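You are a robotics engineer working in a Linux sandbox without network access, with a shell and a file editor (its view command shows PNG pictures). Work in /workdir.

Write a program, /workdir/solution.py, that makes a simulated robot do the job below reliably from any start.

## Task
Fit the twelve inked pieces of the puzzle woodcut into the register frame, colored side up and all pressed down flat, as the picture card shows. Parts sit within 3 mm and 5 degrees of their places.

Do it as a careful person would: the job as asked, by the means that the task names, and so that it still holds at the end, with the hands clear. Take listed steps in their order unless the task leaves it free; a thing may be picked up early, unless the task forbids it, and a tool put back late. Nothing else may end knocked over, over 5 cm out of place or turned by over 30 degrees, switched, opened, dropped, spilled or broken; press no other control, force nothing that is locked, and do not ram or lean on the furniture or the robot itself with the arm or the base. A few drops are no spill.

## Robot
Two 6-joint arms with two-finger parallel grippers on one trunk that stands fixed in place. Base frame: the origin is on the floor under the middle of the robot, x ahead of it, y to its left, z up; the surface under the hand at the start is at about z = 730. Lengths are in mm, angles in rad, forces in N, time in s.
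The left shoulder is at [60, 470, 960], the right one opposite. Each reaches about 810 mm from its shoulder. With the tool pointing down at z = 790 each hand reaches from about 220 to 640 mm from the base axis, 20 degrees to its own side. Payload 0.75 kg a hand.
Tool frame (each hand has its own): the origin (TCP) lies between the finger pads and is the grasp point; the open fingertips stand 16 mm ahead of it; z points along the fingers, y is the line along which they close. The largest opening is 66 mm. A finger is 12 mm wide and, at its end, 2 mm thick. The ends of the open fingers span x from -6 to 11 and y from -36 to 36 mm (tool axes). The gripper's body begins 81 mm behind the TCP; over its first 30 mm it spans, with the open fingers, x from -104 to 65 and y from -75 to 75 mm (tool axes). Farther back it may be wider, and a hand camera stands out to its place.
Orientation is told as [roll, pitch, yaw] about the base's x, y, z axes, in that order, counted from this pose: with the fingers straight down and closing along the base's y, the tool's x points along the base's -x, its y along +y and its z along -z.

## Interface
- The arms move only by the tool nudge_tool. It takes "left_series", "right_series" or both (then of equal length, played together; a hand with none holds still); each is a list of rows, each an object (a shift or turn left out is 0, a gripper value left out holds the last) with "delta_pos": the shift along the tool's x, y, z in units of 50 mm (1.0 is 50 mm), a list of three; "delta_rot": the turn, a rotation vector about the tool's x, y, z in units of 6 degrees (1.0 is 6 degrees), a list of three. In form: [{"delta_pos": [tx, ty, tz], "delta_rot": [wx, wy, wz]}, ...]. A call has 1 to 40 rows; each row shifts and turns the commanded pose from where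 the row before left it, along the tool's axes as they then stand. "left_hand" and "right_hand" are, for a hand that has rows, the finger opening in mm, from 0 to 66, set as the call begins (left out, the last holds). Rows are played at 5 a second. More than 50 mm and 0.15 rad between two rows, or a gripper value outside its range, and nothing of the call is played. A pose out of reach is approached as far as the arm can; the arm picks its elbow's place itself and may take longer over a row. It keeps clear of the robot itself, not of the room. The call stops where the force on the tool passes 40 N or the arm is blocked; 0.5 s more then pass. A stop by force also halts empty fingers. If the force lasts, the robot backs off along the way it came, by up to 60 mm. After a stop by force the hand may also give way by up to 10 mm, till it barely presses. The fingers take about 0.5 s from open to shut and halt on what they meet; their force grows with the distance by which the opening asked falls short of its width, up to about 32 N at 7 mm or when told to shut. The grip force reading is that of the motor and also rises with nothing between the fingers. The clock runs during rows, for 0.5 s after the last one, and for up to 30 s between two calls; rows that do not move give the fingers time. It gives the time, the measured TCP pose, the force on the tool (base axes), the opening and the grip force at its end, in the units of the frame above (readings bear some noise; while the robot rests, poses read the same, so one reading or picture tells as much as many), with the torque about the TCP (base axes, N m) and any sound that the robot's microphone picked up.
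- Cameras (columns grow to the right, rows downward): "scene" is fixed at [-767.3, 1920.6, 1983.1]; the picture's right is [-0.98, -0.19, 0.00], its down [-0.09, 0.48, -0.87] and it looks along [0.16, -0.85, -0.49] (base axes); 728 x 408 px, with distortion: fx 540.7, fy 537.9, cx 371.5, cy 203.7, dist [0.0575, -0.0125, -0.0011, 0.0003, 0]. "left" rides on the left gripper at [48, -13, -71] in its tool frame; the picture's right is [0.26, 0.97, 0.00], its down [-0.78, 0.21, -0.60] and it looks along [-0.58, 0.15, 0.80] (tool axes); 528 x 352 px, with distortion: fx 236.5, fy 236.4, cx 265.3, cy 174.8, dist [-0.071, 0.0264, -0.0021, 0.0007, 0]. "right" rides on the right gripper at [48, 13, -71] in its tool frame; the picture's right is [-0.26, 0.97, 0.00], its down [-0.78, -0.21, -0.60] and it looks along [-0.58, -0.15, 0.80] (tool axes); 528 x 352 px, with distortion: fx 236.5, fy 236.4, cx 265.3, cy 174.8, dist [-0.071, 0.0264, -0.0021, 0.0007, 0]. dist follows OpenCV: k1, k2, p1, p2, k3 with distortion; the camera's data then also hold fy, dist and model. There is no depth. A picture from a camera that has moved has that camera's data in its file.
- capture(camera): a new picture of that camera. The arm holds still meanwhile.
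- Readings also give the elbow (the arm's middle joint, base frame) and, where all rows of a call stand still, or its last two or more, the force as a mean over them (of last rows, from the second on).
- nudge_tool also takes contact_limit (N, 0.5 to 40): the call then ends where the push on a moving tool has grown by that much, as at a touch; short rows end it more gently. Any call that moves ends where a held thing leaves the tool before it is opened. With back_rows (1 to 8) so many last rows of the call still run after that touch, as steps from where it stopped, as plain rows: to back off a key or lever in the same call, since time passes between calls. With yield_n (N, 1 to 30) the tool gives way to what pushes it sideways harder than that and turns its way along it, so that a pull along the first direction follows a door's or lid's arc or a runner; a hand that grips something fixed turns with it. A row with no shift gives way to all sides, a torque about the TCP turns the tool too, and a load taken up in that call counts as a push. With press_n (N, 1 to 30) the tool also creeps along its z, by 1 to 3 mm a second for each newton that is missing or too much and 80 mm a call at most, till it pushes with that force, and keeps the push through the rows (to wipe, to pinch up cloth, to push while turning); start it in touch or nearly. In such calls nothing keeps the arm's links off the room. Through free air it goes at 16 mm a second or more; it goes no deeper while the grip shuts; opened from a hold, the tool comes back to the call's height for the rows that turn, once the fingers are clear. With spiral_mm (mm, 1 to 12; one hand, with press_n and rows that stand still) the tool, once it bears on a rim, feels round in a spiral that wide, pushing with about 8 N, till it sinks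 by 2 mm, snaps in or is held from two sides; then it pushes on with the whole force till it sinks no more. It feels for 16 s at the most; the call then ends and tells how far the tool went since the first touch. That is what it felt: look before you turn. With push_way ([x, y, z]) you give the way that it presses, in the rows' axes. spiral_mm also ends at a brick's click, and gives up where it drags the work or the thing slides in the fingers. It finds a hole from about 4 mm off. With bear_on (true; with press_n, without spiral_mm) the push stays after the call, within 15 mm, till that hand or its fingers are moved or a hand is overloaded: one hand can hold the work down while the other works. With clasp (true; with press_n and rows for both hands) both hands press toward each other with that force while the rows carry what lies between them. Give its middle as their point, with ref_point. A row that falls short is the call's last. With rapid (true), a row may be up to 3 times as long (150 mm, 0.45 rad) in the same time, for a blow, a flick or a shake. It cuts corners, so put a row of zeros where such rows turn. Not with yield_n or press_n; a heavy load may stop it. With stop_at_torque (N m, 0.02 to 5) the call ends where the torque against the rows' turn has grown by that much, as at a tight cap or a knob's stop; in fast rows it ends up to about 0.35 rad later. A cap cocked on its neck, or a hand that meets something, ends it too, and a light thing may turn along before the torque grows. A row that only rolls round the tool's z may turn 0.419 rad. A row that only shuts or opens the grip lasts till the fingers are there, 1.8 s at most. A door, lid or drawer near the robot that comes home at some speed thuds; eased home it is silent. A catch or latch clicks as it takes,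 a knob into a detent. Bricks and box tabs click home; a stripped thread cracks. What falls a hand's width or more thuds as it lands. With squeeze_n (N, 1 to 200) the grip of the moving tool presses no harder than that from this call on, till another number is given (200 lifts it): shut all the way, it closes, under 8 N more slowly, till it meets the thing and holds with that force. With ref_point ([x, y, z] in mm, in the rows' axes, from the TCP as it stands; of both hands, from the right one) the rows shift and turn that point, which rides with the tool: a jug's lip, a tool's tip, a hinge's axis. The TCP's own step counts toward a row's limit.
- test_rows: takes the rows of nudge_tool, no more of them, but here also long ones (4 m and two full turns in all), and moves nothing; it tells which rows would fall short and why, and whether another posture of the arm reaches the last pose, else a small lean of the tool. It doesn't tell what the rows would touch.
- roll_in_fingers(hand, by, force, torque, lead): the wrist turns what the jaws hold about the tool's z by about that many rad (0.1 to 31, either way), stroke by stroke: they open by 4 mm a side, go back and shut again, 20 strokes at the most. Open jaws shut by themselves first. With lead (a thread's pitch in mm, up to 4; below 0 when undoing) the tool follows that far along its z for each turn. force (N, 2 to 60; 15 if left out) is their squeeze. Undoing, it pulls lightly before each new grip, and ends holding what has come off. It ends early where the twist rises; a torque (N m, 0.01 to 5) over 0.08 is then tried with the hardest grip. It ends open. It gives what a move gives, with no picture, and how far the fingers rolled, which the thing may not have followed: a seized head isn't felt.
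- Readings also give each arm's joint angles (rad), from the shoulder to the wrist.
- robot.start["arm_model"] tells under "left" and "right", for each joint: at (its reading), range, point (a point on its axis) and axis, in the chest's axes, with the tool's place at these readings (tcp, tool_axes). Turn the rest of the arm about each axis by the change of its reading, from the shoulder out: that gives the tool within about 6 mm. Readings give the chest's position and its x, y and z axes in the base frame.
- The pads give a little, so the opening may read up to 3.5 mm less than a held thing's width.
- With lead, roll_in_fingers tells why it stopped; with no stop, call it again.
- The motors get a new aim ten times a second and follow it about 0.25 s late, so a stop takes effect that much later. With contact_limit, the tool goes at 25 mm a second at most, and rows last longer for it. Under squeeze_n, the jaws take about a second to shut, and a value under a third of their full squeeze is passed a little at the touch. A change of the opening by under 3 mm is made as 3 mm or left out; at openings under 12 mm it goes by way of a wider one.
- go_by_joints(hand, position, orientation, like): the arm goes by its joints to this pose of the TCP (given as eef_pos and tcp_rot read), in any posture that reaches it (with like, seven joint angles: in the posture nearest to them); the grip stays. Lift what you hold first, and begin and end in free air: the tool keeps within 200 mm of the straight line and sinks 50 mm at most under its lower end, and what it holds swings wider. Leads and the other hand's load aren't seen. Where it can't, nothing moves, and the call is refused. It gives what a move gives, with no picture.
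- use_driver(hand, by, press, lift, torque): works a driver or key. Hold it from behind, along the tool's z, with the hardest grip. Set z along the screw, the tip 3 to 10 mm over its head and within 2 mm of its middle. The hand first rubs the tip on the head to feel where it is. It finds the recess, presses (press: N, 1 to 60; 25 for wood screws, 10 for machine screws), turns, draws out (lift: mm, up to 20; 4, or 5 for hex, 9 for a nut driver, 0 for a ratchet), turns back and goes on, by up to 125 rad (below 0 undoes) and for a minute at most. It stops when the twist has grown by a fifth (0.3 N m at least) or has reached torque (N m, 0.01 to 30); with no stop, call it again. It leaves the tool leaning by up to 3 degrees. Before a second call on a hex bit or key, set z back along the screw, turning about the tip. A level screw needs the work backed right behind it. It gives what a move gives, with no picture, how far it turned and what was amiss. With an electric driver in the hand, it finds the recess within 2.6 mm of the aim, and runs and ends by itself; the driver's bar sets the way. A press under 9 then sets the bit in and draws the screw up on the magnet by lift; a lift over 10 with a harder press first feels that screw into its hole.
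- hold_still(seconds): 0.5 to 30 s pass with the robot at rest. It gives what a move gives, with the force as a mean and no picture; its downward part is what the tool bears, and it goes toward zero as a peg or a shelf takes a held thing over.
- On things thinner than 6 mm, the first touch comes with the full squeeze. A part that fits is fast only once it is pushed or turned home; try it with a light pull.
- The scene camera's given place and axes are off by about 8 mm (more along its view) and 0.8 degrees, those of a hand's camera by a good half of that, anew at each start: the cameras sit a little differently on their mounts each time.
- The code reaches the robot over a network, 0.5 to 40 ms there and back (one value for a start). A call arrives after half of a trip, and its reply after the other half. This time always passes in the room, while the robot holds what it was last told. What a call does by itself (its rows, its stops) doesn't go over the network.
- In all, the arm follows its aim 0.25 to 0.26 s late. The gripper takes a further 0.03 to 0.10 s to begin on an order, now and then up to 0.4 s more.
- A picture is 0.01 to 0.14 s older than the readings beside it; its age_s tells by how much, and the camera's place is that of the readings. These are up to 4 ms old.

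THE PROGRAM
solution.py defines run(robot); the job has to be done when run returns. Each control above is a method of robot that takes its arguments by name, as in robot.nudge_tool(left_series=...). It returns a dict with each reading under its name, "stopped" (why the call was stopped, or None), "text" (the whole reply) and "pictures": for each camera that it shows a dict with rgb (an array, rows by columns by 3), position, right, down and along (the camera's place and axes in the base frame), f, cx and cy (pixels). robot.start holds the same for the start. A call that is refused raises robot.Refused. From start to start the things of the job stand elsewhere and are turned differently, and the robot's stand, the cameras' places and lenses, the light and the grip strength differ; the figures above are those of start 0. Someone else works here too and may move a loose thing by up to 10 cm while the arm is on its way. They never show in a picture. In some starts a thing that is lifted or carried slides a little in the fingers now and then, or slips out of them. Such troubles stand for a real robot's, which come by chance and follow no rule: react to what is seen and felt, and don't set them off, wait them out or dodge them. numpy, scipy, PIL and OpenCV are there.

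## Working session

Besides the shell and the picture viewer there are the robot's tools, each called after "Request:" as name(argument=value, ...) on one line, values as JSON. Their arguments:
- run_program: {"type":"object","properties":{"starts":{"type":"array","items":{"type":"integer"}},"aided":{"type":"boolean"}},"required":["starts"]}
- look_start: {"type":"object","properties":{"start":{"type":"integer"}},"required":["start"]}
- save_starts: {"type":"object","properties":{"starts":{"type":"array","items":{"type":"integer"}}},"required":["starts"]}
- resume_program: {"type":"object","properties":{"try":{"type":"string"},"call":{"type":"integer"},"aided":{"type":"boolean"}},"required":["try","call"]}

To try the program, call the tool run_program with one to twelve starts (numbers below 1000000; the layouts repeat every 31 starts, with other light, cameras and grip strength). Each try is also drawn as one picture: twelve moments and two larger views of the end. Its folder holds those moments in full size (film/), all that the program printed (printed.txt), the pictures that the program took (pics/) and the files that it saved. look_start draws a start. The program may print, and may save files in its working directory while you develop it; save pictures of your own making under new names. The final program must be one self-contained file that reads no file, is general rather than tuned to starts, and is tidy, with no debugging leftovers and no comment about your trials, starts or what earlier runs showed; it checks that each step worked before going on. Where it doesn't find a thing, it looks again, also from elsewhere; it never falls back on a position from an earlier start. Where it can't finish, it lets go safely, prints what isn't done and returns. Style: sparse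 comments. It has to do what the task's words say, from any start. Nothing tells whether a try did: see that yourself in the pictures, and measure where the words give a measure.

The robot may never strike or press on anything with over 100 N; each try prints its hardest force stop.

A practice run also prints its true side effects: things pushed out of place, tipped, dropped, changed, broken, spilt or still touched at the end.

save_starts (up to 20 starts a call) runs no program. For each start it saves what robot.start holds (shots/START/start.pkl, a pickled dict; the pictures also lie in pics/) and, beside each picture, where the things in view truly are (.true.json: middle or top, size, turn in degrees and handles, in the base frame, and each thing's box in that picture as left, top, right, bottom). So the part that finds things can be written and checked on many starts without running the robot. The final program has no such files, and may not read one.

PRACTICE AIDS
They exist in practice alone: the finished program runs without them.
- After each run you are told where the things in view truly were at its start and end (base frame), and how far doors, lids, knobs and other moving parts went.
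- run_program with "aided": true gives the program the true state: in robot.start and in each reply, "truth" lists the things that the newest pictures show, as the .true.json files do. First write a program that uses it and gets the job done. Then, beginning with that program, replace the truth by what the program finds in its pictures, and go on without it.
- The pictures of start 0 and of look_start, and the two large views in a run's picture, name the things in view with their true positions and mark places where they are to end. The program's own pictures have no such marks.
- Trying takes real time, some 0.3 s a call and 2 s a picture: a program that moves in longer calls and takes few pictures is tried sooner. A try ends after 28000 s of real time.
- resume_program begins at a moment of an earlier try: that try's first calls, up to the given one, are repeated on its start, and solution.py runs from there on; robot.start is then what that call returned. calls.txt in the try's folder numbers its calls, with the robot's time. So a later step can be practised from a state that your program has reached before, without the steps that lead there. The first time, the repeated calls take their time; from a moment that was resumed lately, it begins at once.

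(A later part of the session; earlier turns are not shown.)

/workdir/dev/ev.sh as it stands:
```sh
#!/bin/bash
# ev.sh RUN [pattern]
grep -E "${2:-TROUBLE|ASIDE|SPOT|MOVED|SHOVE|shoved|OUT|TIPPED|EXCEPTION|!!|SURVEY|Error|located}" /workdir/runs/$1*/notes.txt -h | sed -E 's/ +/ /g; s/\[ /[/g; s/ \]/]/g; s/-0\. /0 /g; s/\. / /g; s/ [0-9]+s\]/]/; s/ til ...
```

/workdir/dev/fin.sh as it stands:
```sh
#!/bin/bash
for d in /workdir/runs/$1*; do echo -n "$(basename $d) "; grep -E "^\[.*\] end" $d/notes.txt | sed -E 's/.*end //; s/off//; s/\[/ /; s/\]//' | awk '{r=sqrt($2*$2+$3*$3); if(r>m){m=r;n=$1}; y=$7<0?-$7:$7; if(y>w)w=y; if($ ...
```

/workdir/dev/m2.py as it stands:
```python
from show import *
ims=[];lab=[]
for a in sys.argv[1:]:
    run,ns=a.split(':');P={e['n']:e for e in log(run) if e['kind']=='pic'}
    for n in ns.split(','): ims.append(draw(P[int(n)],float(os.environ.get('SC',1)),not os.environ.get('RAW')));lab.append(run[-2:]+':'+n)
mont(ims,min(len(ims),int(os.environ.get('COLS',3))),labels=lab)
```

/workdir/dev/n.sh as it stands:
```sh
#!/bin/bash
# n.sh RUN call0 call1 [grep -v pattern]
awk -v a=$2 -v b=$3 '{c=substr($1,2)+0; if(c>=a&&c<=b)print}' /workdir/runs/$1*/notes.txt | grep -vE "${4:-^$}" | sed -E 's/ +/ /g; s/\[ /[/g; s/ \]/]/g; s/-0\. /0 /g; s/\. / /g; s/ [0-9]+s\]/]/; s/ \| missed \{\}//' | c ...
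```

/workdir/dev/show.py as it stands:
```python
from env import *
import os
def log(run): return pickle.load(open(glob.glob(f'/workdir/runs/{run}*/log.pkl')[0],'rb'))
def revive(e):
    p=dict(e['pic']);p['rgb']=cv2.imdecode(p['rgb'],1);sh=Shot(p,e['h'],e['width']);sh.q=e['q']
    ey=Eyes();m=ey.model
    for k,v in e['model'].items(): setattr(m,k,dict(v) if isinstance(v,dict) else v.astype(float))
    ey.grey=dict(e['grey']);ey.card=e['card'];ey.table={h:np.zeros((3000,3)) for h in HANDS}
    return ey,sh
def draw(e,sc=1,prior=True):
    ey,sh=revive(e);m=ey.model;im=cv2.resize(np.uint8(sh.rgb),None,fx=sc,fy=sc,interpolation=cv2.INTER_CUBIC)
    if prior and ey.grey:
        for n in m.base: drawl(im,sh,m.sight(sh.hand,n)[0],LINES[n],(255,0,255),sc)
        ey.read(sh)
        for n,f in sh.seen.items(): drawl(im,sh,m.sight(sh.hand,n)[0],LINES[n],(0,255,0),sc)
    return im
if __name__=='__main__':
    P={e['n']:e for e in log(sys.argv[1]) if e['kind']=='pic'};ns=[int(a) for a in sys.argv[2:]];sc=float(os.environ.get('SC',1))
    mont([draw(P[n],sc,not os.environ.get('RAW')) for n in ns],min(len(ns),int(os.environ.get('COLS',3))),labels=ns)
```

Request:
run_program(starts=[14,16,17,19], aided=true)

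```text
start 14: the program ran to its end; ended at 674 s after 448 calls; force stops 0; side effects: none; picture: runs/027_start14/film.png
truly, at the start (base frame, mm): grey woodcut piece middle [616.0, 197.0, 739.0], turned -84.0 degrees; blue woodcut piece middle [451.0, 206.0, 739.0], turned -146.0 degrees; teal woodcut piece middle [626.0, -141.0, 739.0], turned 98.0 degrees; green woodcut piece middle [521.0, -306.0, 739.0], turned 94.0 degrees; brown woodcut piece middle [392.0, -296.0, 739.0], turned -114.0 degrees; yellow woodcut piece middle [472.0, 319.0, 739.0], turned 123.0 degrees; white woodcut piece middle [535.0, -129.0, 739.0], turned -20.0 degrees; pink woodcut piece middle [370.0, -91.0, 739.0], turned -98.0 degrees; red woodcut piece middle [293.0, 109.0, 739.0], turned 61.0 degrees; black woodcut piece middle [235.0, 30.0, 739.0], turned -72.0 degrees; purple woodcut piece middle [360.0, 391.0, 739.0], turned -58.0 degrees; orange woodcut piece middle [273.0, 186.0, 739.0], turned -176.0 degrees
truly, at the end (base frame, mm): grey woodcut piece middle [381.0, 102.0, 748.0], turned -90.0 degrees; blue woodcut piece middle [374.0, 40.0, 748.0], turned -90.0 degrees; teal woodcut piece middle [387.0, -23.0, 748.0], turned -90.0 degrees; green woodcut piece middle [408.0, 90.0, 748.0], turned -90.0 degrees; brown woodcut piece middle [395.0, 28.0, 748.0], turned -89.0 degrees; yellow woodcut piece middle [437.0, -24.0, 748.0], turned -90.0 degrees; white woodcut piece middle [445.0, 24.0, 748.0], turned -90.0 degrees; pink woodcut piece middle [443.0, 63.0, 748.0], turned -91.0 degrees; red woodcut piece middle [458.0, 96.0, 748.0], turned -90.0 degrees; black woodcut piece middle [464.0, 114.0, 748.0], turned -90.0 degrees; purple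 woodcut piece middle [475.0, 58.0, 748.0], turned -90.0 degrees; orange woodcut piece middle [471.0, -12.0, 748.0], turned -90.0 degrees; scrap tray middle [350.0, 560.0, 745.0], turned -90.0 degrees; knurled end nut middle [550.0, 660.0, 738.0], turned -90.0 degrees
All twelve pieces lie in their places, pressed flat.
{'SURVEY:': 1, 'PLAN': 13, 'IN': 12, 'RELEASED': 13, 'SHOVE': 3, 'PRESS': 13} inside 12
clock 674.2 calls 448 pics 132 cpu 47

start 16: the program ran to its end; ended at 787 s after 518 calls; force stops 0; side effects: none; picture: runs/027_start16/film.png
truly, at the start (base frame, mm): grey woodcut piece middle [540.0, 217.0, 739.0], turned -94.0 degrees; blue woodcut piece middle [443.0, 91.0, 739.0], turned -74.0 degrees; teal woodcut piece middle [385.0, -333.0, 739.0], turned 168.0 degrees; green woodcut piece middle [302.0, -217.0, 739.0], turned 174.0 degrees; brown woodcut piece middle [401.0, -207.0, 739.0], turned -117.0 degrees; yellow woodcut piece middle [541.0, 56.0, 739.0], turned 136.0 degrees; white woodcut piece middle [301.0, -380.0, 739.0], turned -49.0 degrees; pink woodcut piece middle [504.0, -332.0, 739.0], turned -43.0 degrees; red woodcut piece middle [554.0, -44.0, 739.0], turned 71.0 degrees; black woodcut piece middle [617.0, -149.0, 739.0], turned -23.0 degrees; purple woodcut piece middle [294.0, -106.0, 739.0], turned -37.0 degrees; orange woodcut piece middle [337.0, 220.0, 739.0], turned 122.0 degrees
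truly, at the end (base frame, mm): grey woodcut piece middle [381.0, 3.0, 748.0], turned -90.0 degrees; blue woodcut piece middle [374.0, -61.0, 748.0], turned -90.0 degrees; teal woodcut piece middle [388.0, -122.0, 748.0], turned -90.0 degrees; green woodcut piece middle [407.0, -10.0, 748.0], turned -89.0 degrees; brown woodcut piece middle [395.0, -73.0, 748.0], turned -89.0 degrees; yellow woodcut piece middle [437.0, -124.0, 748.0], turned -90.0 degrees; white woodcut piece middle [444.0, -76.0, 748.0], turned -90.0 degrees; pink woodcut piece middle [441.0, -35.0, 748.0], turned -89.0 degrees; red woodcut piece middle [456.0, -3.0, 748.0], turned -89.0 degrees; black woodcut piece middle [464.0, 14.0, 748.0], turned -90.0 degrees; purple woodcut piece middle [475.0, -42.0, 748.0], turned -90.0 degrees; orange woodcut piece middle [471.0, -112.0, 748.0], turned -90.0 degrees; scrap tray middle [350.0, 460.0, 745.0], turned -90.0 degrees; knurled end nut middle [550.0, 560.0, 738.0], turned -90.0 degrees; roller handle middle [560.0, 640.0, 752.0], turned -90.0 degrees
All twelve pieces lie in their places, pressed flat.
{'SURVEY:': 1, 'PLAN': 16, 'IN': 12, 'RELEASED': 14, 'SHOVE': 4, 'TROUBLE': 2, 'SPOT': 1, 'OUT': 1, 'PRESS': 12} inside 12
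clock 786.9 calls 518 pics 147 cpu 54

start 17: the program ran to its end; ended at 663 s after 435 calls; force stops 0; side effects: none; picture: runs/027_start17/film.png
truly, at the start (base frame, mm): grey woodcut piece middle [611.0, 263.0, 739.0], turned 40.0 degrees; blue woodcut piece middle [372.0, 331.0, 739.0], turned 177.0 degrees; teal woodcut piece middle [606.0, 78.0, 739.0], turned -147.0 degrees; green woodcut piece middle [360.0, 50.0, 739.0], turned -63.0 degrees; brown woodcut piece middle [364.0, -41.0, 739.0], turned -173.0 degrees; yellow woodcut piece middle [339.0, 255.0, 739.0], turned -23.0 degrees; white woodcut piece middle [325.0, -163.0, 739.0], turned 158.0 degrees; pink woodcut piece middle [465.0, -135.0, 739.0], turned -62.0 degrees; red woodcut piece middle [543.0, 342.0, 739.0], turned 102.0 degrees; black woodcut piece middle [345.0, 135.0, 739.0], turned 100.0 degrees; purple woodcut piece middle [589.0, 490.0, 739.0], turned 2.0 degrees; orange woodcut piece middle [427.0, 527.0, 739.0], turned -55.0 degrees
truly, at the end (base frame, mm): grey woodcut piece middle [431.0, 253.0, 748.0], turned -90.0 degrees; blue woodcut piece middle [424.0, 190.0, 748.0], turned -90.0 degrees; teal woodcut piece middle [438.0, 128.0, 748.0], turned -90.0 degrees; green woodcut piece middle [458.0, 240.0, 748.0], turned -90.0 degrees; brown woodcut piece middle [445.0, 178.0, 748.0], turned -90.0 degrees; yellow woodcut piece middle [487.0, 126.0, 748.0], turned -90.0 degrees; white woodcut piece middle [493.0, 174.0, 748.0], turned -91.0 degrees; pink woodcut piece middle [494.0, 215.0, 748.0], turned -89.0 degrees; red woodcut piece middle [508.0, 247.0, 748.0], turned -90.0 degrees; black woodcut piece middle [514.0, 264.0, 748.0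], turned -90.0 degrees; purple woodcut piece middle [525.0, 207.0, 748.0], turned -90.0 degrees; orange woodcut piece middle [521.0, 138.0, 748.0], turned -90.0 degrees; scrap tray middle [400.0, 710.0, 745.0], turned -90.0 degrees
All twelve pieces lie in their places, pressed flat.
{'SURVEY:': 1, 'PLAN': 14, 'IN': 12, 'RELEASED': 14, 'SHOVE': 2, 'PRESS': 12} inside 12
clock 662.9 calls 435 pics 132 cpu 46

start 19: the program ran to its end; ended at 813 s after 525 calls; force stops 0; side effects: none; picture: runs/027_start19/film.png
truly, at the start (base frame, mm): grey woodcut piece middle [363.0, 92.0, 739.0], turned -52.0 degrees; blue woodcut piece middle [323.0, -144.0, 739.0], turned 104.0 degrees; teal woodcut piece middle [572.0, -31.0, 739.0], turned 164.0 degrees; green woodcut piece middle [312.0, -268.0, 739.0], turned -150.0 degrees; brown woodcut piece middle [506.0, -348.0, 739.0], turned -10.0 degrees; yellow woodcut piece middle [528.0, 211.0, 739.0], turned -173.0 degrees; white woodcut piece middle [559.0, -132.0, 739.0], turned -139.0 degrees; pink woodcut piece middle [404.0, -341.0, 739.0], turned 0.0 degrees; red woodcut piece middle [476.0, 127.0, 739.0], turned -178.0 degrees; black woodcut piece middle [591.0, -251.0, 739.0], turned -160.0 degrees; purple woodcut piece middle [603.0, 111.0, 739.0], turned 97.0 degrees; orange woodcut piece middle [637.0, 221.0, 739.0], turned -10.0 degrees
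truly, at the end (base frame, mm): grey woodcut piece middle [381.0, 3.0, 748.0], turned -90.0 degrees; blue woodcut piece middle [374.0, -59.0, 748.0], turned -90.0 degrees; teal woodcut piece middle [387.0, -123.0, 748.0], turned -90.0 degrees; green woodcut piece middle [408.0, -9.0, 748.0], turned -90.0 degrees; brown woodcut piece middle [395.0, -73.0, 748.0], turned -90.0 degrees; yellow woodcut piece middle [436.0, -124.0, 748.0], turned -90.0 degrees; white woodcut piece middle [443.0, -76.0, 748.0], turned -90.0 degrees; pink woodcut piece middle [443.0, -34.0, 748.0], turned -90.0 degrees; red woodcut piece middle [457.0, -2.0, 748.0], turned -90.0 degrees; black woodcut piece middle [464.0, 14.0, 748.0], turned -90.0 degrees; purple woodcut piece middle [475.0, -42.0, 748.0], turned -90.0 degrees; orange woodcut piece middle [471.0, -111.0, 748.0], turned -90.0 degrees; scrap tray middle [350.0, 460.0, 745.0], turned -90.0 degrees; knurled end nut middle [550.0, 560.0, 738.0], turned -90.0 degrees; roller spindle middle [380.0, 750.0, 846.0], turned -90.0 degrees
All twelve pieces lie in their places, pressed flat.
{'SURVEY:': 1, 'PLAN': 17, 'IN': 12, 'RELEASED': 16, 'SHOVE': 6, 'SPOT': 4, 'MOVED': 1, 'PRESS': 12} inside 12
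clock 813.0 calls 525 pics 155 cpu 60
```

```bash
cd /workdir; cp -r src /tmp/src_v5; dev/fin.sh 027; for r in 16 19; do echo == $r; dev/ev.sh 027_start$r; done; echo; dev/ev.sh 025_start11 "TROUBLE|SPOT|located"; dev/ev.sh 027_start14 "PRESS|end "
```

```text
027_start14 max off 1.7 white yaw 1.5 z 0.1
027_start16 max off 1.5 red yaw 1.4 z 0.1
027_start17 max off 1.8 red yaw 0.9 z 0.1
027_start19 max off 1.5 red yaw 0.5 z 0.1
== 16
[44 p20] SURVEY: missing []
[65 p27] SHOVE grey left [-3.9 2.2 0.] off [0.4 2.7 0 0 0 2.3]
[75 p29] shoved grey by [-3.2 0.9 0.] off [-0.4 -0.5 0 0 0 0.1] 
[117 p43] SHOVE blue right [-3.7 -2.5 0.] off [-1.3 2.7 0 0 0 0.4]
[127 p45] shoved blue by [-3 -0.6 0.] off [-0.7 -0.5 0 0 0 0.8] 
[129 p46] located grey off [-0.9 -0.7 0 0 0 -0.1] true [381 3 748.] yaw -90.0 tilt 0
[152 p54] located blue off [-0.3 -0.4 0 0 0 0.9] true [374 -60 748.] yaw -89.0 tilt 0
[182 p63] !! stopped in row 8 (left hand): the held thing left the tool; the commanded pose is now the measured one []
[182 p63] TROUBLE stopped in row 8 (left hand): the held thing left the tool; the commanded pose is now the measured one
[186 p64] located orange at [349.4 217.1 730 0 0 128.4] true [346 220 739.] yaw 129.0 tilt 0
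[226 p75] SHOVE brown right [-5.5 -0.6 0.] off [-0.2 3.9 0 0 0 -0.3]
[235 p77] shoved brown by [-5.5 -0.5 0.] off [0.3 -1.4 0 0 0 0.6] 
[237 p78] located orange off [0.5 0.1 0 0 0 0.5] true [470 -112 748.] yaw -89.0 tilt 0
[246 p80] !! stopped in row 15 (left hand): the held thing left the tool; the commanded pose is now the measured one []
[246 p80] TROUBLE stopped in row 15 (left hand): the held thing left the tool; the commanded pose is now the measured one
[250 p81] SPOT yellow True off [-143.1 21.9 7.2 -20.2 2 -167.7] true [459 18 754.] yaw 101.0 tilt 14
[250 p81] located yellow off [-143.1 21.9 7.2 -20.2 2 -167.7] true [459 18 754.] yaw 101.0 tilt 14
[271 p86] OUT yellow way 90 [0.8 -3.8] room 0.7 off [-4.3 2.9 30.8 -12 0.7 0.1] foot 36.1
[402 p123] SHOVE red right [0.4 2 0.] off [0.5 -0.9 0 0 0 3.1]
[412 p125] shoved red by [0.3 2 -0.] off [-1.4 -0.5 0 0 0 1.2] 
[414 p126] located brown off [0 -1.5 0.1 0 0 0.1] true [395 -73 748.] yaw -90.0 tilt 0
[515 p146] located teal off [0.3 0.2 0.1 0 0 0.1] true [388 -122 748.] yaw -90.0 tilt 0
[517 p147] located purple off [1.4 0.6 0.1 0 0 -0.1] true [475 -42 748.] yaw -90.0 tilt 0
== 19
[44 p20] SURVEY: missing []
[130 p48] SHOVE green right [-4.9 5 0.] off [3.1 4 0 0 0 -1.1]
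[139 p50] shoved green by [-3.2 2.5 -0.] off [0.6 0.8 0 0 0 0.6] 
[141 p51] located blue off [-1.5 0.5 0.1 0 0 -0.] true [375 -59 748.] yaw -90.0 tilt 0
[141 p51] SHOVE teal right [-3 -2.7 0.] off [-1.1 1.6 0 0 0 0.6]
[150 p53] shoved teal by [-2.3 -1.8 0.] off [0.8 -0.7 0.1 0 0 -0.] 
[152 p54] located green off [0.4 0.8 0 0 0 0.6] true [409 -10 748.] yaw -90.0 tilt 0
[210 p72] SHOVE brown right [-5 0.1 0.] off [0.4 3.7 0 0 0 2.1]
[219 p74] shoved brown by [-4.6 -0.1 0.] off [0.5 -1 0 0 0 0.5] 
[221 p75] located orange off [-1.6 -0.8 0 0 0 0.3] true [469 -109 748.] yaw -90.0 tilt 0
[221 p75] SHOVE orange right [2.7 -3 0.] off [-1.6 -0.8 0 0 0 0.3]
[231 p77] shoved orange by [1.7 -2.4 0.] off [0.8 0.9 0 0 0 -0.1] 
[233 p78] located teal off [0.9 -0.8 0.1 0 0 -0.1] true [387 -123 748.] yaw -90.0 tilt 0
[274 p89] SHOVE orange right [-0.2 -3 0.] off [-1.7 0.5 0 0 0 0.5]
[283 p91] shoved orange by [0.1 -1.9 -0.] off [0.1 0.6 0 0 0 0.4] 
[302 p96] SPOT purple False unknown true [308 95 739.] yaw 20.0 tilt 0
[302 p96] MOVED purple at [276.9 -3.4 730 0 0 30.1] true [308 95 739.] yaw 20.0 tilt 0
[304 p97] SPOT purple False unknown true [308 95 739.] yaw 20.0 tilt 0
[306 p98] SPOT purple True at [302.4 88.3 739 0 0 19.4] true [308 95 739.] yaw 20.0 tilt 0
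[306 p98] located purple at [302.4 88.3 739 0 0 19.4] true [308 95 739.] yaw 20.0 tilt 0
[309 p99] SPOT purple True at [303.8 91.3 730 0 0 19.9] true [308 95 739.] yaw 20.0 tilt 0
[388 p123] SHOVE black right [1.3 2.1 0.] off [0.2 -1 0.1 0 0 -0.]
[396 p125] shoved black by [1.6 1 -0.] off [-0.6 0.5 0.1 0 0 -0.2] 
[398 p126] located green off [-0.2 0.2 0.1 0 0 0.3] true [408 -10 748.] yaw -89.0 tilt 0
[520 p153] located teal off [0.6 -0.6 0.1 0 0 0.1] true [387 -123 748.] yaw -90.0 tilt 0
[522 p154] located green off [-0.4 -0.4 0.1 0 0 -0.] true [408 -9 748.] yaw -90.0 tilt 0
[524 p155] located black off [-0.6 0.6 0.1 0 0 -0.3] true [464 14 748.] yaw -90.0 tilt 0

[238 p74] TROUBLE the grip is wrong
[241 p75] SPOT purple False unknown true [283 171 739.] yaw 103.0 tilt 0
[243 p76] SPOT purple False unknown true [283 171 739.] yaw 103.0 tilt 0
[245 p77] SPOT purple False unknown true [283 171 739.] yaw 103.0 tilt 0
[247 p78] SPOT purple True at [279.8 168.7 730 0 0 102.7] true [283 171 739.] yaw 103.0 tilt 0
[247 p78] located purple at [279.8 168.7 730 0 0 102.7] true [283 171 739.] yaw 103.0 tilt 0
[472 p130] located blue off [-0.2 -0.6 0 0 0.1 -0.1] true [374 89 748.] yaw -90.0 tilt 0
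[474 p131] located purple off [-0.7 0.8 0 0 0 -0.] true [475 110 748.] yaw -90.0 tilt 0
[485 p133] located brown off [-0.2 -1 0 0 0.1 0.2] true [395 77 748.] yaw -90.0 tilt 0
[487 p134] located purple off [-0.7 0.8 0 0 0 -0.1] true [475 110 748.] yaw -90.0 tilt 0
[354 p115] PRESS grey off [-0.6 -0.7 0.1 0 0 -0.1]
[360 p116] PRESS blue off [-1.3 -0.7 0 0 0 0.2]
[366 p117] PRESS teal off [0.6 -0.4 0 0 0 0.1]
[372 p118] PRESS green off [-0.4 -1.4 0.1 0 0 -0.1]
[378 p119] PRESS brown off [-0.9 -1.2 0.1 0 0.1 -0.]
[384 p120] PRESS orange off [0.8 0.7 0 0 0 -0.1]
[391 p121] PRESS yellow off [0.6 0 0 0 0 0.7]
[397 p122] PRESS purple off [1.1 0.6 0.1 0 0 0.2]
[403 p123] PRESS black off [-0.5 0.5 0 0.1 0 -0.3]
[409 p124] PRESS white off [1.3 -0.3 0 0 0 -0.5]
[415 p125] PRESS red off [-1.5 -1.1 0.1 0 0 0.]
[422 p126] PRESS pink off [0.3 -1.6 0.1 0 0 -1.1]
[435 p129] PRESS pink off [2.2 0.2 0.1 0 0 -0.9]
[448 p132] end grey off [0.2 -0.2 0.1 0 0 -0.2]
[448 p132] end blue off [-0.6 -0.5 0 0 0 -0.2]
[448 p132] end teal off [0.7 -0.3 0 0.1 0 -0.1]
[448 p132] end green off [0 -0.8 0.1 0 0 -0.1]
[448 p132] end brown off [-0.5 -1.3 0 0 0 0.3]
[448 p132] end yellow off [0.7 0.1 0 0 0 0.4]
[448 p132] end white off [1.7 -0.1 0.1 0 0 -0.1]
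[448 p132] end pink off [1.5 0.1 0.1 0 0 -1.5]
[448 p132] end red off [0.5 0.8 0.1 0 0 -0.1]
[448 p132] end black off [-0.5 0.5 0.1 0 0 -0.2]
[448 p132] end purple off [0.9 0.9 0.1 0 0 -0.1]
[448 p132] end orange off [0.8 0.8 0.1 0 0 0.1]
```

```bash
cd /workdir; df -h . | tail -1; du -sh runs
```

```text
/dev/vda        252G  5.2G   76G   7% /
3.7G	runs
```

Request:
run_program(starts=[62,94,126,158,190,222,254,286], aided=true)

```text
start 62: the program ran to its end; ended at 825 s after 503 calls; force stops 0; side effects: none; picture: runs/028_start62/film.png
truly, at the start (base frame, mm): grey woodcut piece middle [437.0, 214.0, 739.0], turned 118.0 degrees; blue woodcut piece middle [582.0, 196.0, 739.0], turned -131.0 degrees; teal woodcut piece middle [616.0, -275.0, 739.0], turned -171.0 degrees; green woodcut piece middle [499.0, -248.0, 739.0], turned 157.0 degrees; brown woodcut piece middle [263.0, -200.0, 739.0], turned -70.0 degrees; yellow woodcut piece middle [297.0, -51.0, 739.0], turned 87.0 degrees; white woodcut piece middle [350.0, -237.0, 739.0], turned 158.0 degrees; pink woodcut piece middle [480.0, -391.0, 739.0], turned 69.0 degrees; red woodcut piece middle [561.0, -55.0, 739.0], turned 72.0 degrees; black woodcut piece middle [384.0, -418.0, 739.0], turned -63.0 degrees; purple woodcut piece middle [389.0, 111.0, 739.0], turned 34.0 degrees; orange woodcut piece middle [537.0, 317.0, 739.0], turned 125.0 degrees
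truly, at the end (base frame, mm): grey woodcut piece middle [381.0, 3.0, 748.0], turned -90.0 degrees; blue woodcut piece middle [374.0, -60.0, 748.0], turned -90.0 degrees; teal woodcut piece middle [387.0, -123.0, 748.0], turned -90.0 degrees; green woodcut piece middle [407.0, -9.0, 748.0], turned -90.0 degrees; brown woodcut piece middle [395.0, -73.0, 748.0], turned -90.0 degrees; yellow woodcut piece middle [436.0, -124.0, 748.0], turned -90.0 degrees; white woodcut piece middle [444.0, -76.0, 748.0], turned -89.0 degrees; pink woodcut piece middle [442.0, -34.0, 748.0], turned -90.0 degrees; red woodcut piece middle [455.0, -3.0, 748.0], turned -90.0 degrees; black woodcut piece middle [464.0, 14.0, 748.0], turned -90.0 degrees; purple woodcut piece middle [475.0, -42.0, 748.0], turned -90.0 degrees; orange woodcut piece middle [470.0, -112.0, 748.0], turned -90.0 degrees; scrap tray middle [350.0, 460.0, 745.0], turned -90.0 degrees; knurled end nut middle [550.0, 560.0, 738.0], turned -90.0 degrees; roller spindle middle [380.0, 750.0, 846.0], turned -90.0 degrees; roller handle middle [560.0, 640.0, 752.0], turned -90.0 degrees
All twelve pieces lie in their places, pressed flat.
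{'SURVEY:': 1, 'PLAN': 16, 'IN': 12, 'RELEASED': 16, 'SHOVE': 2, 'PRESS': 15} inside 12
clock 825.1 calls 503 pics 145 cpu 61

start 94: the program ran to its end; ended at 695 s after 450 calls; force stops 0; side effects: none; picture: runs/028_start94/film.png
truly, at the start (base frame, mm): grey woodcut piece middle [299.0, -1.0, 739.0], turned -105.0 degrees; blue woodcut piece middle [542.0, 77.0, 739.0], turned -99.0 degrees; teal woodcut piece middle [579.0, -129.0, 739.0], turned -148.0 degrees; green woodcut piece middle [335.0, -242.0, 739.0], turned 92.0 degrees; brown woodcut piece middle [543.0, -346.0, 739.0], turned -63.0 degrees; yellow woodcut piece middle [517.0, 274.0, 739.0], turned -8.0 degrees; white woodcut piece middle [427.0, -322.0, 739.0], turned 165.0 degrees; pink woodcut piece middle [450.0, -226.0, 739.0], turned -48.0 degrees; red woodcut piece middle [595.0, 278.0, 739.0], turned -90.0 degrees; black woodcut piece middle [283.0, -160.0, 739.0], turned 93.0 degrees; purple woodcut piece middle [378.0, 151.0, 739.0], turned 24.0 degrees; orange woodcut piece middle [395.0, 315.0, 739.0], turned -93.0 degrees
truly, at the end (base frame, mm): grey woodcut piece middle [381.0, 3.0, 748.0], turned -89.0 degrees; blue woodcut piece middle [374.0, -61.0, 748.0], turned -90.0 degrees; teal woodcut piece middle [388.0, -122.0, 748.0], turned -90.0 degrees; green woodcut piece middle [408.0, -10.0, 748.0], turned -90.0 degrees; brown woodcut piece middle [395.0, -73.0, 748.0], turned -90.0 degrees; yellow woodcut piece middle [437.0, -123.0, 748.0], turned -90.0 degrees; white woodcut piece middle [443.0, -76.0, 748.0], turned -90.0 degrees; pink woodcut piece middle [442.0, -34.0, 748.0], turned -89.0 degrees; red woodcut piece middle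 [456.0, -3.0, 748.0], turned -90.0 degrees; black woodcut piece middle [464.0, 14.0, 748.0], turned -90.0 degrees; purple woodcut piece middle [474.0, -42.0, 748.0], turned -90.0 degrees; orange woodcut piece middle [469.0, -111.0, 748.0], turned -90.0 degrees; scrap tray middle [350.0, 460.0, 745.0], turned -90.0 degrees; knurled end nut middle [550.0, 560.0, 738.0], turned -90.0 degrees; roller spindle middle [380.0, 750.0, 846.0], turned -90.0 degrees; roller handle middle [560.0, 640.0, 752.0], turned -90.0 degrees
All twelve pieces lie in their places, pressed flat.
{'SURVEY:': 1, 'PLAN': 15, 'IN': 12, 'RELEASED': 14, 'SHOVE': 3, 'SPOT': 1, 'MOVED': 1, 'PRESS': 12} inside 12
clock 695.1 calls 450 pics 136 cpu 62

start 126: the program ran to its end; ended at 729 s after 437 calls; force stops 0; side effects: none; picture: runs/028_start126/film.png
truly, at the start (base frame, mm): grey woodcut piece middle [586.0, 78.0, 739.0], turned 58.0 degrees; blue woodcut piece middle [336.0, 180.0, 739.0], turned -15.0 degrees; teal woodcut piece middle [594.0, -176.0, 739.0], turned 169.0 degrees; green woodcut piece middle [304.0, 47.0, 739.0], turned -110.0 degrees; brown woodcut piece middle [563.0, -51.0, 739.0], turned 167.0 degrees; yellow woodcut piece middle [481.0, 412.0, 739.0], turned -127.0 degrees; white woodcut piece middle [392.0, -141.0, 739.0], turned 146.0 degrees; pink woodcut piece middle [352.0, -278.0, 739.0], turned 61.0 degrees; red woodcut piece middle [597.0, 319.0, 739.0], turned -26.0 degrees; black woodcut piece middle [484.0, -207.0, 739.0], turned 140.0 degrees; purple woodcut piece middle [320.0, 313.0, 739.0], turned 0.0 degrees; orange woodcut piece middle [549.0, 219.0, 739.0], turned 44.0 degrees
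truly, at the end (base frame, mm): grey woodcut piece middle [381.0, 103.0, 748.0], turned -90.0 degrees; blue woodcut piece middle [374.0, 39.0, 748.0], turned -90.0 degrees; teal woodcut piece middle [387.0, -22.0, 748.0], turned -90.0 degrees; green woodcut piece middle [407.0, 91.0, 748.0], turned -90.0 degrees; brown woodcut piece middle [395.0, 27.0, 748.0], turned -90.0 degrees; yellow woodcut piece middle [438.0, -24.0, 748.0], turned -90.0 degrees; white woodcut piece middle [445.0, 26.0, 748.0], turned -90.0 degrees; pink woodcut piece middle [442.0, 65.0, 748.0], turned -91.0 degrees; red woodcut piece middle [456.0, 97.0, 748.0], turned -90.0 degrees; black woodcut piece middle [464.0, 114.0, 748.0], turned -90.0 degrees; purple woodcut piece middle [475.0, 59.0, 748.0], turned -90.0 degrees; orange woodcut piece middle [471.0, -12.0, 748.0], turned -90.0 degrees; scrap tray middle [350.0, 560.0, 745.0], turned -90.0 degrees
All twelve pieces lie in their places, pressed flat.
{'SURVEY:': 1, 'PLAN': 14, 'IN': 12, 'RELEASED': 14, 'TROUBLE': 1, 'ASIDE': 1, 'SPOT': 1, 'SHOVE': 1, 'PRESS': 12} inside 12
clock 729.2 calls 437 pics 128 cpu 55

start 158: the program ran to its end; ended at 705 s after 450 calls; force stops 0; side effects: none; picture: runs/028_start158/film.png
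truly, at the start (base frame, mm): grey woodcut piece middle [473.0, 137.0, 739.0], turned -139.0 degrees; blue woodcut piece middle [337.0, 325.0, 739.0], turned 87.0 degrees; teal woodcut piece middle [560.0, -59.0, 739.0], turned 159.0 degrees; green woodcut piece middle [376.0, -310.0, 739.0], turned -168.0 degrees; brown woodcut piece middle [405.0, -228.0, 739.0], turned 7.0 degrees; yellow woodcut piece middle [355.0, 172.0, 739.0], turned 80.0 degrees; white woodcut piece middle [433.0, -155.0, 739.0], turned 73.0 degrees; pink woodcut piece middle [490.0, -333.0, 739.0], turned -71.0 degrees; red woodcut piece middle [564.0, 93.0, 739.0], turned -168.0 degrees; black woodcut piece middle [309.0, -128.0, 739.0], turned 169.0 degrees; purple woodcut piece middle [248.0, 48.0, 739.0], turned -65.0 degrees; orange woodcut piece middle [466.0, 309.0, 739.0], turned -149.0 degrees
truly, at the end (base frame, mm): grey woodcut piece middle [381.0, 53.0, 748.0], turned -90.0 degrees; blue woodcut piece middle [374.0, -11.0, 748.0], turned -90.0 degrees; teal woodcut piece middle [387.0, -72.0, 748.0], turned -90.0 degrees; green woodcut piece middle [408.0, 41.0, 748.0], turned -89.0 degrees; brown woodcut piece middle [395.0, -23.0, 748.0], turned -90.0 degrees; yellow woodcut piece middle [436.0, -74.0, 748.0], turned -90.0 degrees; white woodcut piece middle [443.0, -26.0, 748.0], turned -90.0 degrees; pink woodcut piece middle [442.0, 14.0, 748.0], turned -88.0 degrees; red woodcut piece middle [457.0, 47.0, 748.0], turned -90.0 degrees; black woodcut piece middle [464.0, 64.0, 748.0], turned -90.0 degrees; purple woodcut piece middle [475.0, 8.0, 748.0], turned -90.0 degrees; orange woodcut piece middle [471.0, -62.0, 748.0], turned -90.0 degrees; scrap tray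 middle [350.0, 510.0, 745.0], turned -90.0 degrees; knurled end nut middle [550.0, 610.0, 738.0], turned -90.0 degrees; roller spindle middle [380.0, 800.0, 846.0], turned -90.0 degrees
All twelve pieces lie in their places, pressed flat.
{'SURVEY:': 1, 'PLAN': 14, 'IN': 12, 'RELEASED': 12, 'SHOVE': 5, 'SPOT': 2, 'MOVED': 2, 'PRESS': 12} inside 12
clock 705.2 calls 450 pics 134 cpu 60

start 190: the program ran to its end; ended at 1036 s after 612 calls; force stops 0; side effects: none; picture: runs/028_start190/film.png
truly, at the start (base frame, mm): grey woodcut piece middle [345.0, 51.0, 739.0], turned 61.0 degrees; blue woodcut piece middle [609.0, -51.0, 739.0], turned 100.0 degrees; teal woodcut piece middle [594.0, -204.0, 739.0], turned 94.0 degrees; green woodcut piece middle [352.0, -231.0, 739.0], turned 16.0 degrees; brown woodcut piece middle [449.0, -350.0, 739.0], turned -49.0 degrees; yellow woodcut piece middle [539.0, 189.0, 739.0], turned -93.0 degrees; white woodcut piece middle [335.0, -110.0, 739.0], turned 77.0 degrees; pink woodcut piece middle [539.0, -339.0, 739.0], turned 19.0 degrees; red woodcut piece middle [617.0, 157.0, 739.0], turned 158.0 degrees; black woodcut piece middle [341.0, -384.0, 739.0], turned 80.0 degrees; purple woodcut piece middle [380.0, 234.0, 739.0], turned -72.0 degrees; orange woodcut piece middle [333.0, 359.0, 739.0], turned -25.0 degrees
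truly, at the end (base frame, mm): grey woodcut piece middle [431.0, 53.0, 748.0], turned -90.0 degrees; blue woodcut piece middle [609.0, -51.0, 739.0], turned 100.0 degrees; teal woodcut piece middle [437.0, -73.0, 748.0], turned -90.0 degrees; brown woodcut piece middle [449.0, -24.0, 748.0], turned -91.0 degrees; yellow woodcut piece middle [487.0, -74.0, 748.0], turned -92.0 degrees; white woodcut piece middle [496.0, -26.0, 748.0], turned -91.0 degrees; pink woodcut piece middle [494.0, 16.0, 748.0], turned -90.0 degrees; red woodcut piece middle [506.0, 47.0, 748.0], turned -90.0 degrees; black woodcut piece middle [513.0, 64.0, 748.0], turned -90.0 degrees; purple woodcut piece middle [525.0, 8.0, 748.0], turned -90.0 degrees; orange woodcut piece middle [521.0, -62.0, 748.0], turned -90.0 degrees; scrap tray middle [400.0, 510.0, 745.0], turned -90.0 degrees; knurled end nut middle [600.0, 610.0, 738.0], turned -90.0 degrees; roller spindle middle [430.0, 800.0, 846.0], turned -90.0 degrees; roller handle middle [610.0, 690.0, 752.0], turned -90.0 degrees
Not in place: blue. Last trouble: the fingers do not get down
{'SURVEY:': 1, 'PLAN': 27, 'IN': 11, 'RELEASED': 15, 'SHOVE': 17, 'TROUBLE': 12, 'PRESS': 13} inside 11
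clock 1036.4 calls 612 pics 167 cpu 106

start 222: the program ran to its end; ended at 786 s after 470 calls; force stops 0; side effects: none; picture: runs/028_start222/film.png
truly, at the start (base frame, mm): grey woodcut piece middle [538.0, 381.0, 739.0], turned -114.0 degrees; blue woodcut piece middle [460.0, 312.0, 739.0], turned 116.0 degrees; teal woodcut piece middle [547.0, -108.0, 739.0], turned -89.0 degrees; green woodcut piece middle [582.0, -269.0, 739.0], turned -146.0 degrees; brown woodcut piece middle [431.0, -299.0, 739.0], turned 25.0 degrees; yellow woodcut piece middle [355.0, 79.0, 739.0], turned 2.0 degrees; white woodcut piece middle [468.0, -208.0, 739.0], turned 164.0 degrees; pink woodcut piece middle [319.0, -240.0, 739.0], turned 148.0 degrees; red woodcut piece middle [542.0, 469.0, 739.0], turned -99.0 degrees; black woodcut piece middle [369.0, -112.0, 739.0], turned -165.0 degrees; purple woodcut piece middle [574.0, 248.0, 739.0], turned -81.0 degrees; orange woodcut piece middle [721.0, 335.0, 739.0], turned -110.0 degrees
truly, at the end (base frame, mm): grey woodcut piece middle [431.0, 153.0, 748.0], turned -90.0 degrees; blue woodcut piece middle [424.0, 90.0, 748.0], turned -90.0 degrees; teal woodcut piece middle [437.0, 28.0, 748.0], turned -90.0 degrees; green woodcut piece middle [459.0, 141.0, 748.0], turned -90.0 degrees; brown woodcut piece middle [445.0, 77.0, 748.0], turned -89.0 degrees; yellow woodcut piece middle [487.0, 26.0, 748.0], turned -90.0 degrees; white woodcut piece middle [494.0, 73.0, 748.0], turned -90.0 degrees; pink woodcut piece middle [492.0, 113.0, 748.0], turned -90.0 degrees; red woodcut piece middle [506.0, 147.0, 748.0], turned -90.0 degrees; black woodcut piece middle [514.0, 164.0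, 748.0], turned -90.0 degrees; purple woodcut piece middle [525.0, 109.0, 748.0], turned -90.0 degrees; orange woodcut piece middle [521.0, 38.0, 748.0], turned -90.0 degrees; scrap tray middle [400.0, 610.0, 745.0], turned -90.0 degrees
All twelve pieces lie in their places, pressed flat.
{'SURVEY:': 1, 'PLAN': 15, 'IN': 12, 'RELEASED': 15, 'SHOVE': 3, 'PRESS': 12} inside 12
clock 785.5 calls 470 pics 138 cpu 63

start 254: the program ran to its end; ended at 958 s after 566 calls; force stops 0; side effects: none; picture: runs/028_start254/film.png
truly, at the start (base frame, mm): grey woodcut piece middle [707.0, 301.0, 739.0], turned 98.0 degrees; blue woodcut piece middle [292.0, 197.0, 739.0], turned 65.0 degrees; teal woodcut piece middle [514.0, -154.0, 739.0], turned -35.0 degrees; green woodcut piece middle [354.0, -273.0, 739.0], turned -43.0 degrees; brown woodcut piece middle [465.0, -319.0, 739.0], turned 123.0 degrees; yellow woodcut piece middle [352.0, 32.0, 739.0], turned -126.0 degrees; white woodcut piece middle [414.0, -152.0, 739.0], turned 1.0 degrees; pink woodcut piece middle [557.0, -335.0, 739.0], turned 19.0 degrees; red woodcut piece middle [594.0, -33.0, 739.0], turned 2.0 degrees; black woodcut piece middle [675.0, -261.0, 739.0], turned -164.0 degrees; purple woodcut piece middle [376.0, 323.0, 739.0], turned -149.0 degrees; orange woodcut piece middle [440.0, 221.0, 739.0], turned -29.0 degrees; picture card middle [738.0, 24.0, 863.0], turned -89.0 degrees
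truly, at the end (base frame, mm): grey woodcut piece middle [431.0, 53.0, 748.0], turned -90.0 degrees; blue woodcut piece middle [424.0, -10.0, 748.0], turned -90.0 degrees; teal woodcut piece middle [437.0, -72.0, 748.0], turned -91.0 degrees; green woodcut piece middle [457.0, 41.0, 748.0], turned -90.0 degrees; brown woodcut piece middle [446.0, -21.0, 748.0], turned -89.0 degrees; yellow woodcut piece middle [487.0, -73.0, 748.0], turned -90.0 degrees; white woodcut piece middle [494.0, -26.0, 748.0], turned -90.0 degrees; pink woodcut piece middle [493.0, 14.0, 748.0], turned -90.0 degrees; red woodcut piece middle [507.0, 46.0, 748.0], turned -91.0 degrees; black woodcut piece middle [514.0, 63.0, 748.0], turned -91.0 degrees; purple woodcut piece middle [525.0, 8.0, 748.0], turned -90.0 degrees; orange woodcut piece middle [521.0, -62.0, 748.0], turned -90.0 degrees; scrap tray middle [400.0, 510.0, 745.0], turned -90.0 degrees; knurled end nut middle [600.0, 610.0, 738.0], turned -90.0 degrees; roller spindle middle [430.0, 800.0, 846.0], turned -90.0 degrees; roller handle middle [610.0, 690.0, 752.0], turned -90.0 degrees
All twelve pieces lie in their places, pressed flat.
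{'SURVEY:': 1, 'PLAN': 23, 'SHOVE': 10, 'TROUBLE': 1, 'SPOT': 1, 'MOVED': 1, 'RELEASED': 16, 'IN': 12, 'PRESS': 12} inside 12
clock 957.9 calls 566 pics 159 cpu 101

start 286: the program ran to its end; ended at 826 s after 515 calls; force stops 0; side effects: none; picture: runs/028_start286/film.png
truly, at the start (base frame, mm): grey woodcut piece middle [434.0, 401.0, 739.0], turned -152.0 degrees; blue woodcut piece middle [582.0, 185.0, 739.0], turned 122.0 degrees; teal woodcut piece middle [430.0, -141.0, 739.0], turned 168.0 degrees; green woodcut piece middle [585.0, 40.0, 739.0], turned 103.0 degrees; brown woodcut piece middle [298.0, -79.0, 739.0], turned -58.0 degrees; yellow woodcut piece middle [284.0, 302.0, 739.0], turned -121.0 degrees; white woodcut piece middle [370.0, -235.0, 739.0], turned -63.0 degrees; pink woodcut piece middle [635.0, -194.0, 739.0], turned -169.0 degrees; red woodcut piece middle [303.0, 143.0, 739.0], turned -125.0 degrees; black woodcut piece middle [554.0, -169.0, 739.0], turned -171.0 degrees; purple woodcut piece middle [575.0, 454.0, 739.0], turned 142.0 degrees; orange woodcut piece middle [447.0, 276.0, 739.0], turned -160.0 degrees
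truly, at the end (base frame, mm): grey woodcut piece middle [381.0, 103.0, 748.0], turned -90.0 degrees; blue woodcut piece middle [374.0, 39.0, 748.0], turned -90.0 degrees; teal woodcut piece middle [387.0, -22.0, 748.0], turned -90.0 degrees; green woodcut piece middle [407.0, 91.0, 748.0], turned -90.0 degrees; brown woodcut piece middle [395.0, 28.0, 748.0], turned -90.0 degrees; yellow woodcut piece middle [437.0, -24.0, 748.0], turned -90.0 degrees; white woodcut piece middle [445.0, 23.0, 748.0], turned -90.0 degrees; black woodcut piece middle [464.0, 114.0, 748.0], turned -90.0 degrees; purple woodcut piece middle [475.0, 59.0, 748.0], turned -90.0 degrees; orange woodcut piece middle [471.0, -12.0, 748.0], turned -90.0 degrees; scrap tray middle [350.0, 560.0, 745.0], turned -90.0 degrees; knurled end nut middle [550.0, 660.0, 738.0], turned -90.0 degrees
All twelve pieces lie in their places, pressed flat.
{'SURVEY:': 1, 'PLAN': 15, 'IN': 12, 'RELEASED': 15, 'SHOVE': 8, 'PRESS': 12} inside 12
clock 825.9 calls 515 pics 150 cpu 59
```

```bash
cd /workdir; dev/fin.sh 028; dev/ev.sh 028_start190 "PLAN blue|SHOVE blue|shoved blue|TROUBLE|located blue" | head -50
```

```text
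028_start126 max off 1.7 red yaw 1.1 z 0.1
028_start158 max off 2.0 white yaw 1.8 z 0.0
028_start190 max off 601.0 blue yaw 1.5 z 0.1
028_start222 max off 1.5 white yaw 0.7 z 0.1
028_start254 max off 1.9 brown yaw 1.2 z 0.0
028_start286 max off 1.7 green yaw 1.2 z 0.0
028_start62 max off 1.9 purple yaw 0.5 z 0.2
028_start94 max off 1.6 brown yaw 1.4 z 0.1
[65 p27] PLAN blue None
[65 p27] SHOVE blue right [-21.6 6.2 0.] at [603.2 -55.8 730 0 0 99.7]
[71 p28] TROUBLE the fingers do not get down
[74 p29] located blue at [601.4 -56.9 730 0 0 99.9] true [609 -51 739.] yaw 100.0 tilt 0
[74 p29] PLAN blue None
[74 p29] SHOVE blue right [-21.6 6.2 0.] at [601.4 -56.9 730 0 0 99.9]
[79 p30] TROUBLE the fingers do not get down
[82 p31] located blue at [601.6 -56.5 730 0 0 99.8] true [609 -51 739.] yaw 100.0 tilt 0
[82 p31] PLAN blue None
[82 p31] SHOVE blue right [-21.6 6.2 0.] at [601.6 -56.5 730 0 0 99.8]
[87 p32] TROUBLE the fingers do not get down
[90 p33] located blue at [601.7 -56.5 730 0 0 99.8] true [609 -51 739.] yaw 100.0 tilt 0
[90 p33] PLAN blue None
[90 p33] SHOVE blue right [-21.6 6.2 0.] at [601.7 -56.5 730 0 0 99.8]
[95 p34] TROUBLE the fingers do not get down
[98 p35] located blue at [601.1 -56.6 730 0 0 99.9] true [609 -51 739.] yaw 100.0 tilt 0
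[98 p35] PLAN blue None
[98 p35] SHOVE blue right [-16.8 4.8 0.] at [601.1 -56.6 730 0 0 99.9]
[103 p36] TROUBLE the fingers do not get down
[106 p37] located blue at [599.5 -57.1 730 0 0 99.8] true [609 -51 739.] yaw 100.0 tilt 0
[106 p37] PLAN blue None
[106 p37] SHOVE blue right [-16.8 4.8 0.] at [599.5 -57.1 730 0 0 99.8]
[111 p38] TROUBLE the fingers do not get down
[465 p137] PLAN blue None
[465 p137] SHOVE blue right [-21.6 6.2 0.] at [600.7 -56.1 730 0 0 99.8]
[470 p138] TROUBLE the fingers do not get down
[473 p139] located blue at [601.1 -56.6 730 0 0 99.9] true [609 -51 739.] yaw 100.0 tilt 0
[473 p139] PLAN blue None
[473 p139] SHOVE blue right [-21.6 6.2 0.] at [601.1 -56.6 730 0 0 99.9]
[478 p140] TROUBLE the fingers do not get down
[481 p141] located blue at [601.1 -56.4 730 0 0 99.8] true [609 -51 739.] yaw 100.0 tilt 0
[481 p141] PLAN blue None
[481 p141] SHOVE blue right [-21.6 6.2 0.] at [601.1 -56.4 730 0 0 99.8]
[486 p142] TROUBLE the fingers do not get down
[489 p143] located blue at [601.3 -56.5 730 0 0 99.8] true [609 -51 739.] yaw 100.0 tilt 0
[489 p143] PLAN blue None
[489 p143] SHOVE blue right [-21.6 6.2 0.] at [601.3 -56.5 730 0 0 99.8]
[493 p144] TROUBLE the fingers do not get down
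[496 p145] located blue at [601.8 -56.6 730 0 0 99.8] true [609 -51 739.] yaw 100.0 tilt 0
[496 p145] PLAN blue None
[496 p145] SHOVE blue right [-21.6 6.2 0.] at [601.8 -56.6 730 0 0 99.8]
[501 p146] TROUBLE the fingers do not get down
[504 p147] located blue at [601.2 -56.3 730 0 0 99.9] true [609 -51 739.] yaw 100.0 tilt 0
[504 p147] PLAN blue None
[504 p147] SHOVE blue right [-16.8 4.8 0.] at [601.2 -56.3 730 0 0 99.9]
[509 p148] TROUBLE the fingers do not get down
```

```bash
cd /workdir; dev/n.sh 028_start190 65 90; dev/n.sh 028_start190 98 104; echo; dev/ev.sh 021_start4 "PLAN blue|SHOVE blue|shoved blue"; cd dev; export OMP_NUM_THREADS=1; python m2.py 028_start190:28,29,36
```

```text
[65 p27] look left seen frame purple grey | missed {'orange': 1.0}
[65 p27] RELEASED grey off [-0.2 -0.6 0 0 0 -0.] true [431 52 748.] yaw -90.0 tilt 0
[65 p27] PLAN blue None
[65 p27] SHOVE blue right [-21.6 6.2 0.] at [603.2 -55.8 730 0 0 99.7]
[66 p27] travel left err [1.8 0.5 0.] q [0.14, -0.32, 2.24, 0.03, 1.21, 0.08]
[67 p27] travel right err [-0.7 0.1 -1.1] q [0.6, 1.11, 0.71, -0.02, 0.7, 0.15]
[68 p28] look right seen blue
[69 p28] slide by [-0.7 0.5 -26.8] err [0.3 0.2 -1.] F [-5.3, -3.5, 1.3]
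[70 p28] slide C by [-0.3 -0.2 -16.] err [2.3 1.9 8.2] F [-7.2, -4.4, 3.2]
[71 p28] slide C by [-2.3 -1.9 -10.2] err [5.1 5.2 19.8] F [-17.8, -13.6, 6.4]
[71 p28] TROUBLE the fingers do not get down
[72 p28] slide by [0 0 31.4] err [2.3 1.5 5.5] F [11.0, 8.0, -3.6]
[73 p28] travel right err [1.8 -0.1 1.6] q [0.67, 0.83, 1.06, -0.06, 0.7, 0.25]
[74 p29] look right seen frame blue | missed {'red': 1.0}
[74 p29] located blue at [601.4 -56.9 730 0 0 99.9] true [609 -51 739.] yaw 100.0 tilt 0
[74 p29] PLAN blue None
[74 p29] SHOVE blue right [-21.6 6.2 0.] at [601.4 -56.9 730 0 0 99.9]
[75 p29] travel right err [0 -1.8 -1.7] q [0.64, 1.12, 0.68, -0.22, 0.77, 0.55]
[76 p30] look right seen | missed {'blue': 0.37}
[77 p30] slide by [0 1.8 -25.3] err [0.2 -0.1 0.4] F [-7.3, -6.0, 2.0]
[78 p30] slide C by [-0.2 0.1 -17.4] err [4.9 5.6 22.6] F [-17.3, -13.7, 6.3]
[79 p30] slide C by [-4.9 -5.6 -24.6] err [3.4 3.8 18.1] F [-16.6, -12.3, 5.5]
[79 p30] TROUBLE the fingers do not get down
[80 p30] slide by [0 0 33.1] err [1.5 1.4 7.] F [11.4, 7.6, -2.6]
[81 p30] travel right err [0.2 2.3 1.2] q [0.74, 0.88, 0.97, -0.25, 0.81, 0.67]
[82 p31] look right seen blue teal | missed {'frame': 0.15, 'red': 0.62}
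[82 p31] located blue at [601.6 -56.5 730 0 0 99.8] true [609 -51 739.] yaw 100.0 tilt 0
[82 p31] PLAN blue None
[82 p31] SHOVE blue right [-21.6 6.2 0.] at [601.6 -56.5 730 0 0 99.8]
[83 p31] travel right err [0 -0.2 -1.3] q [0.64, 1.13, 0.65, -0.23, 0.79, 0.55]
[84 p32] look right seen | missed {'blue': 0.35}
[85 p32] slide by [0 0.2 -25.7] err [-0.1 0.3 -1.2] F [-6.6, -5.5, 2.6]
[86 p32] slide C by [0.1 -0.3 -15.8] err [5.3 5 22.3] F [-14.8, -11.7, 6.5]
[87 p32] slide C by [-5.3 -5 -24.3] err [5.5 4.7 23.6] F [-13.0, -10.1, 7.9]
[87 p32] TROUBLE the fingers do not get down
[88 p32] slide by [0 0 27.7] err [1.7 2 5.1] F [9.8, 8.6, -3.8]
[89 p32] travel right err [-0.4 -0.7 0.] q [0.74, 0.87, 0.98, -0.25, 0.8, 0.66]
[90 p33] look right seen blue teal | missed {'frame': 0.16, 'red': 0.57}
[90 p33] located blue at [601.7 -56.5 730 0 0 99.8] true [609 -51 739.] yaw 100.0 tilt 0
[90 p33] PLAN blue None
[90 p33] SHOVE blue right [-21.6 6.2 0.] at [601.7 -56.5 730 0 0 99.8]
[98 p35] look right seen blue teal red | missed {'frame': 0.16}
[98 p35] located blue at [601.1 -56.6 730 0 0 99.9] true [609 -51 739.] yaw 100.0 tilt 0
[98 p35] PLAN blue None
[98 p35] SHOVE blue right [-16.8 4.8 0.] at [601.1 -56.6 730 0 0 99.9]
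[99 p35] travel right err [0.7 2.1 -1.] q [0.64, 1.13, 0.66, -0.23, 0.78, 0.55]
[100 p36] look right seen | missed {'blue': 0.33}
[101 p36] slide by [-0.7 -2.1 -26.] err [-2.3 -1.9 -5.8] F [-9.7, -7.5, 2.2]
[102 p36] slide C by [2.3 1.9 -11.2] err [4.6 5 21.6] F [-11.5, -8.7, 5.2]
[103 p36] slide C by [-4.6 -5 -23.6] err [5.7 4.3 23.1] F [-13.4, -9.2, 6.6]
[103 p36] TROUBLE the fingers do not get down
[104 p36] slide by [0 0 28.2] err [2.5 2.4 5.3] F [9.3, 7.4, -3.5]

[66 p27] PLAN blue None
[80 p30] PLAN blue None
[93 p33] PLAN blue None
[105 p36] PLAN blue right g 210 cost 3.7 w 23.7 lean -36 at [597.7 -95.4 730 0 0 100.5] stage [502.2 -195.2]
[120 p40] PLAN blue right g 7 cost 1.4 w 23.2 lean -8 at [503 -195.4 730 0 0 119.7] stage None
```

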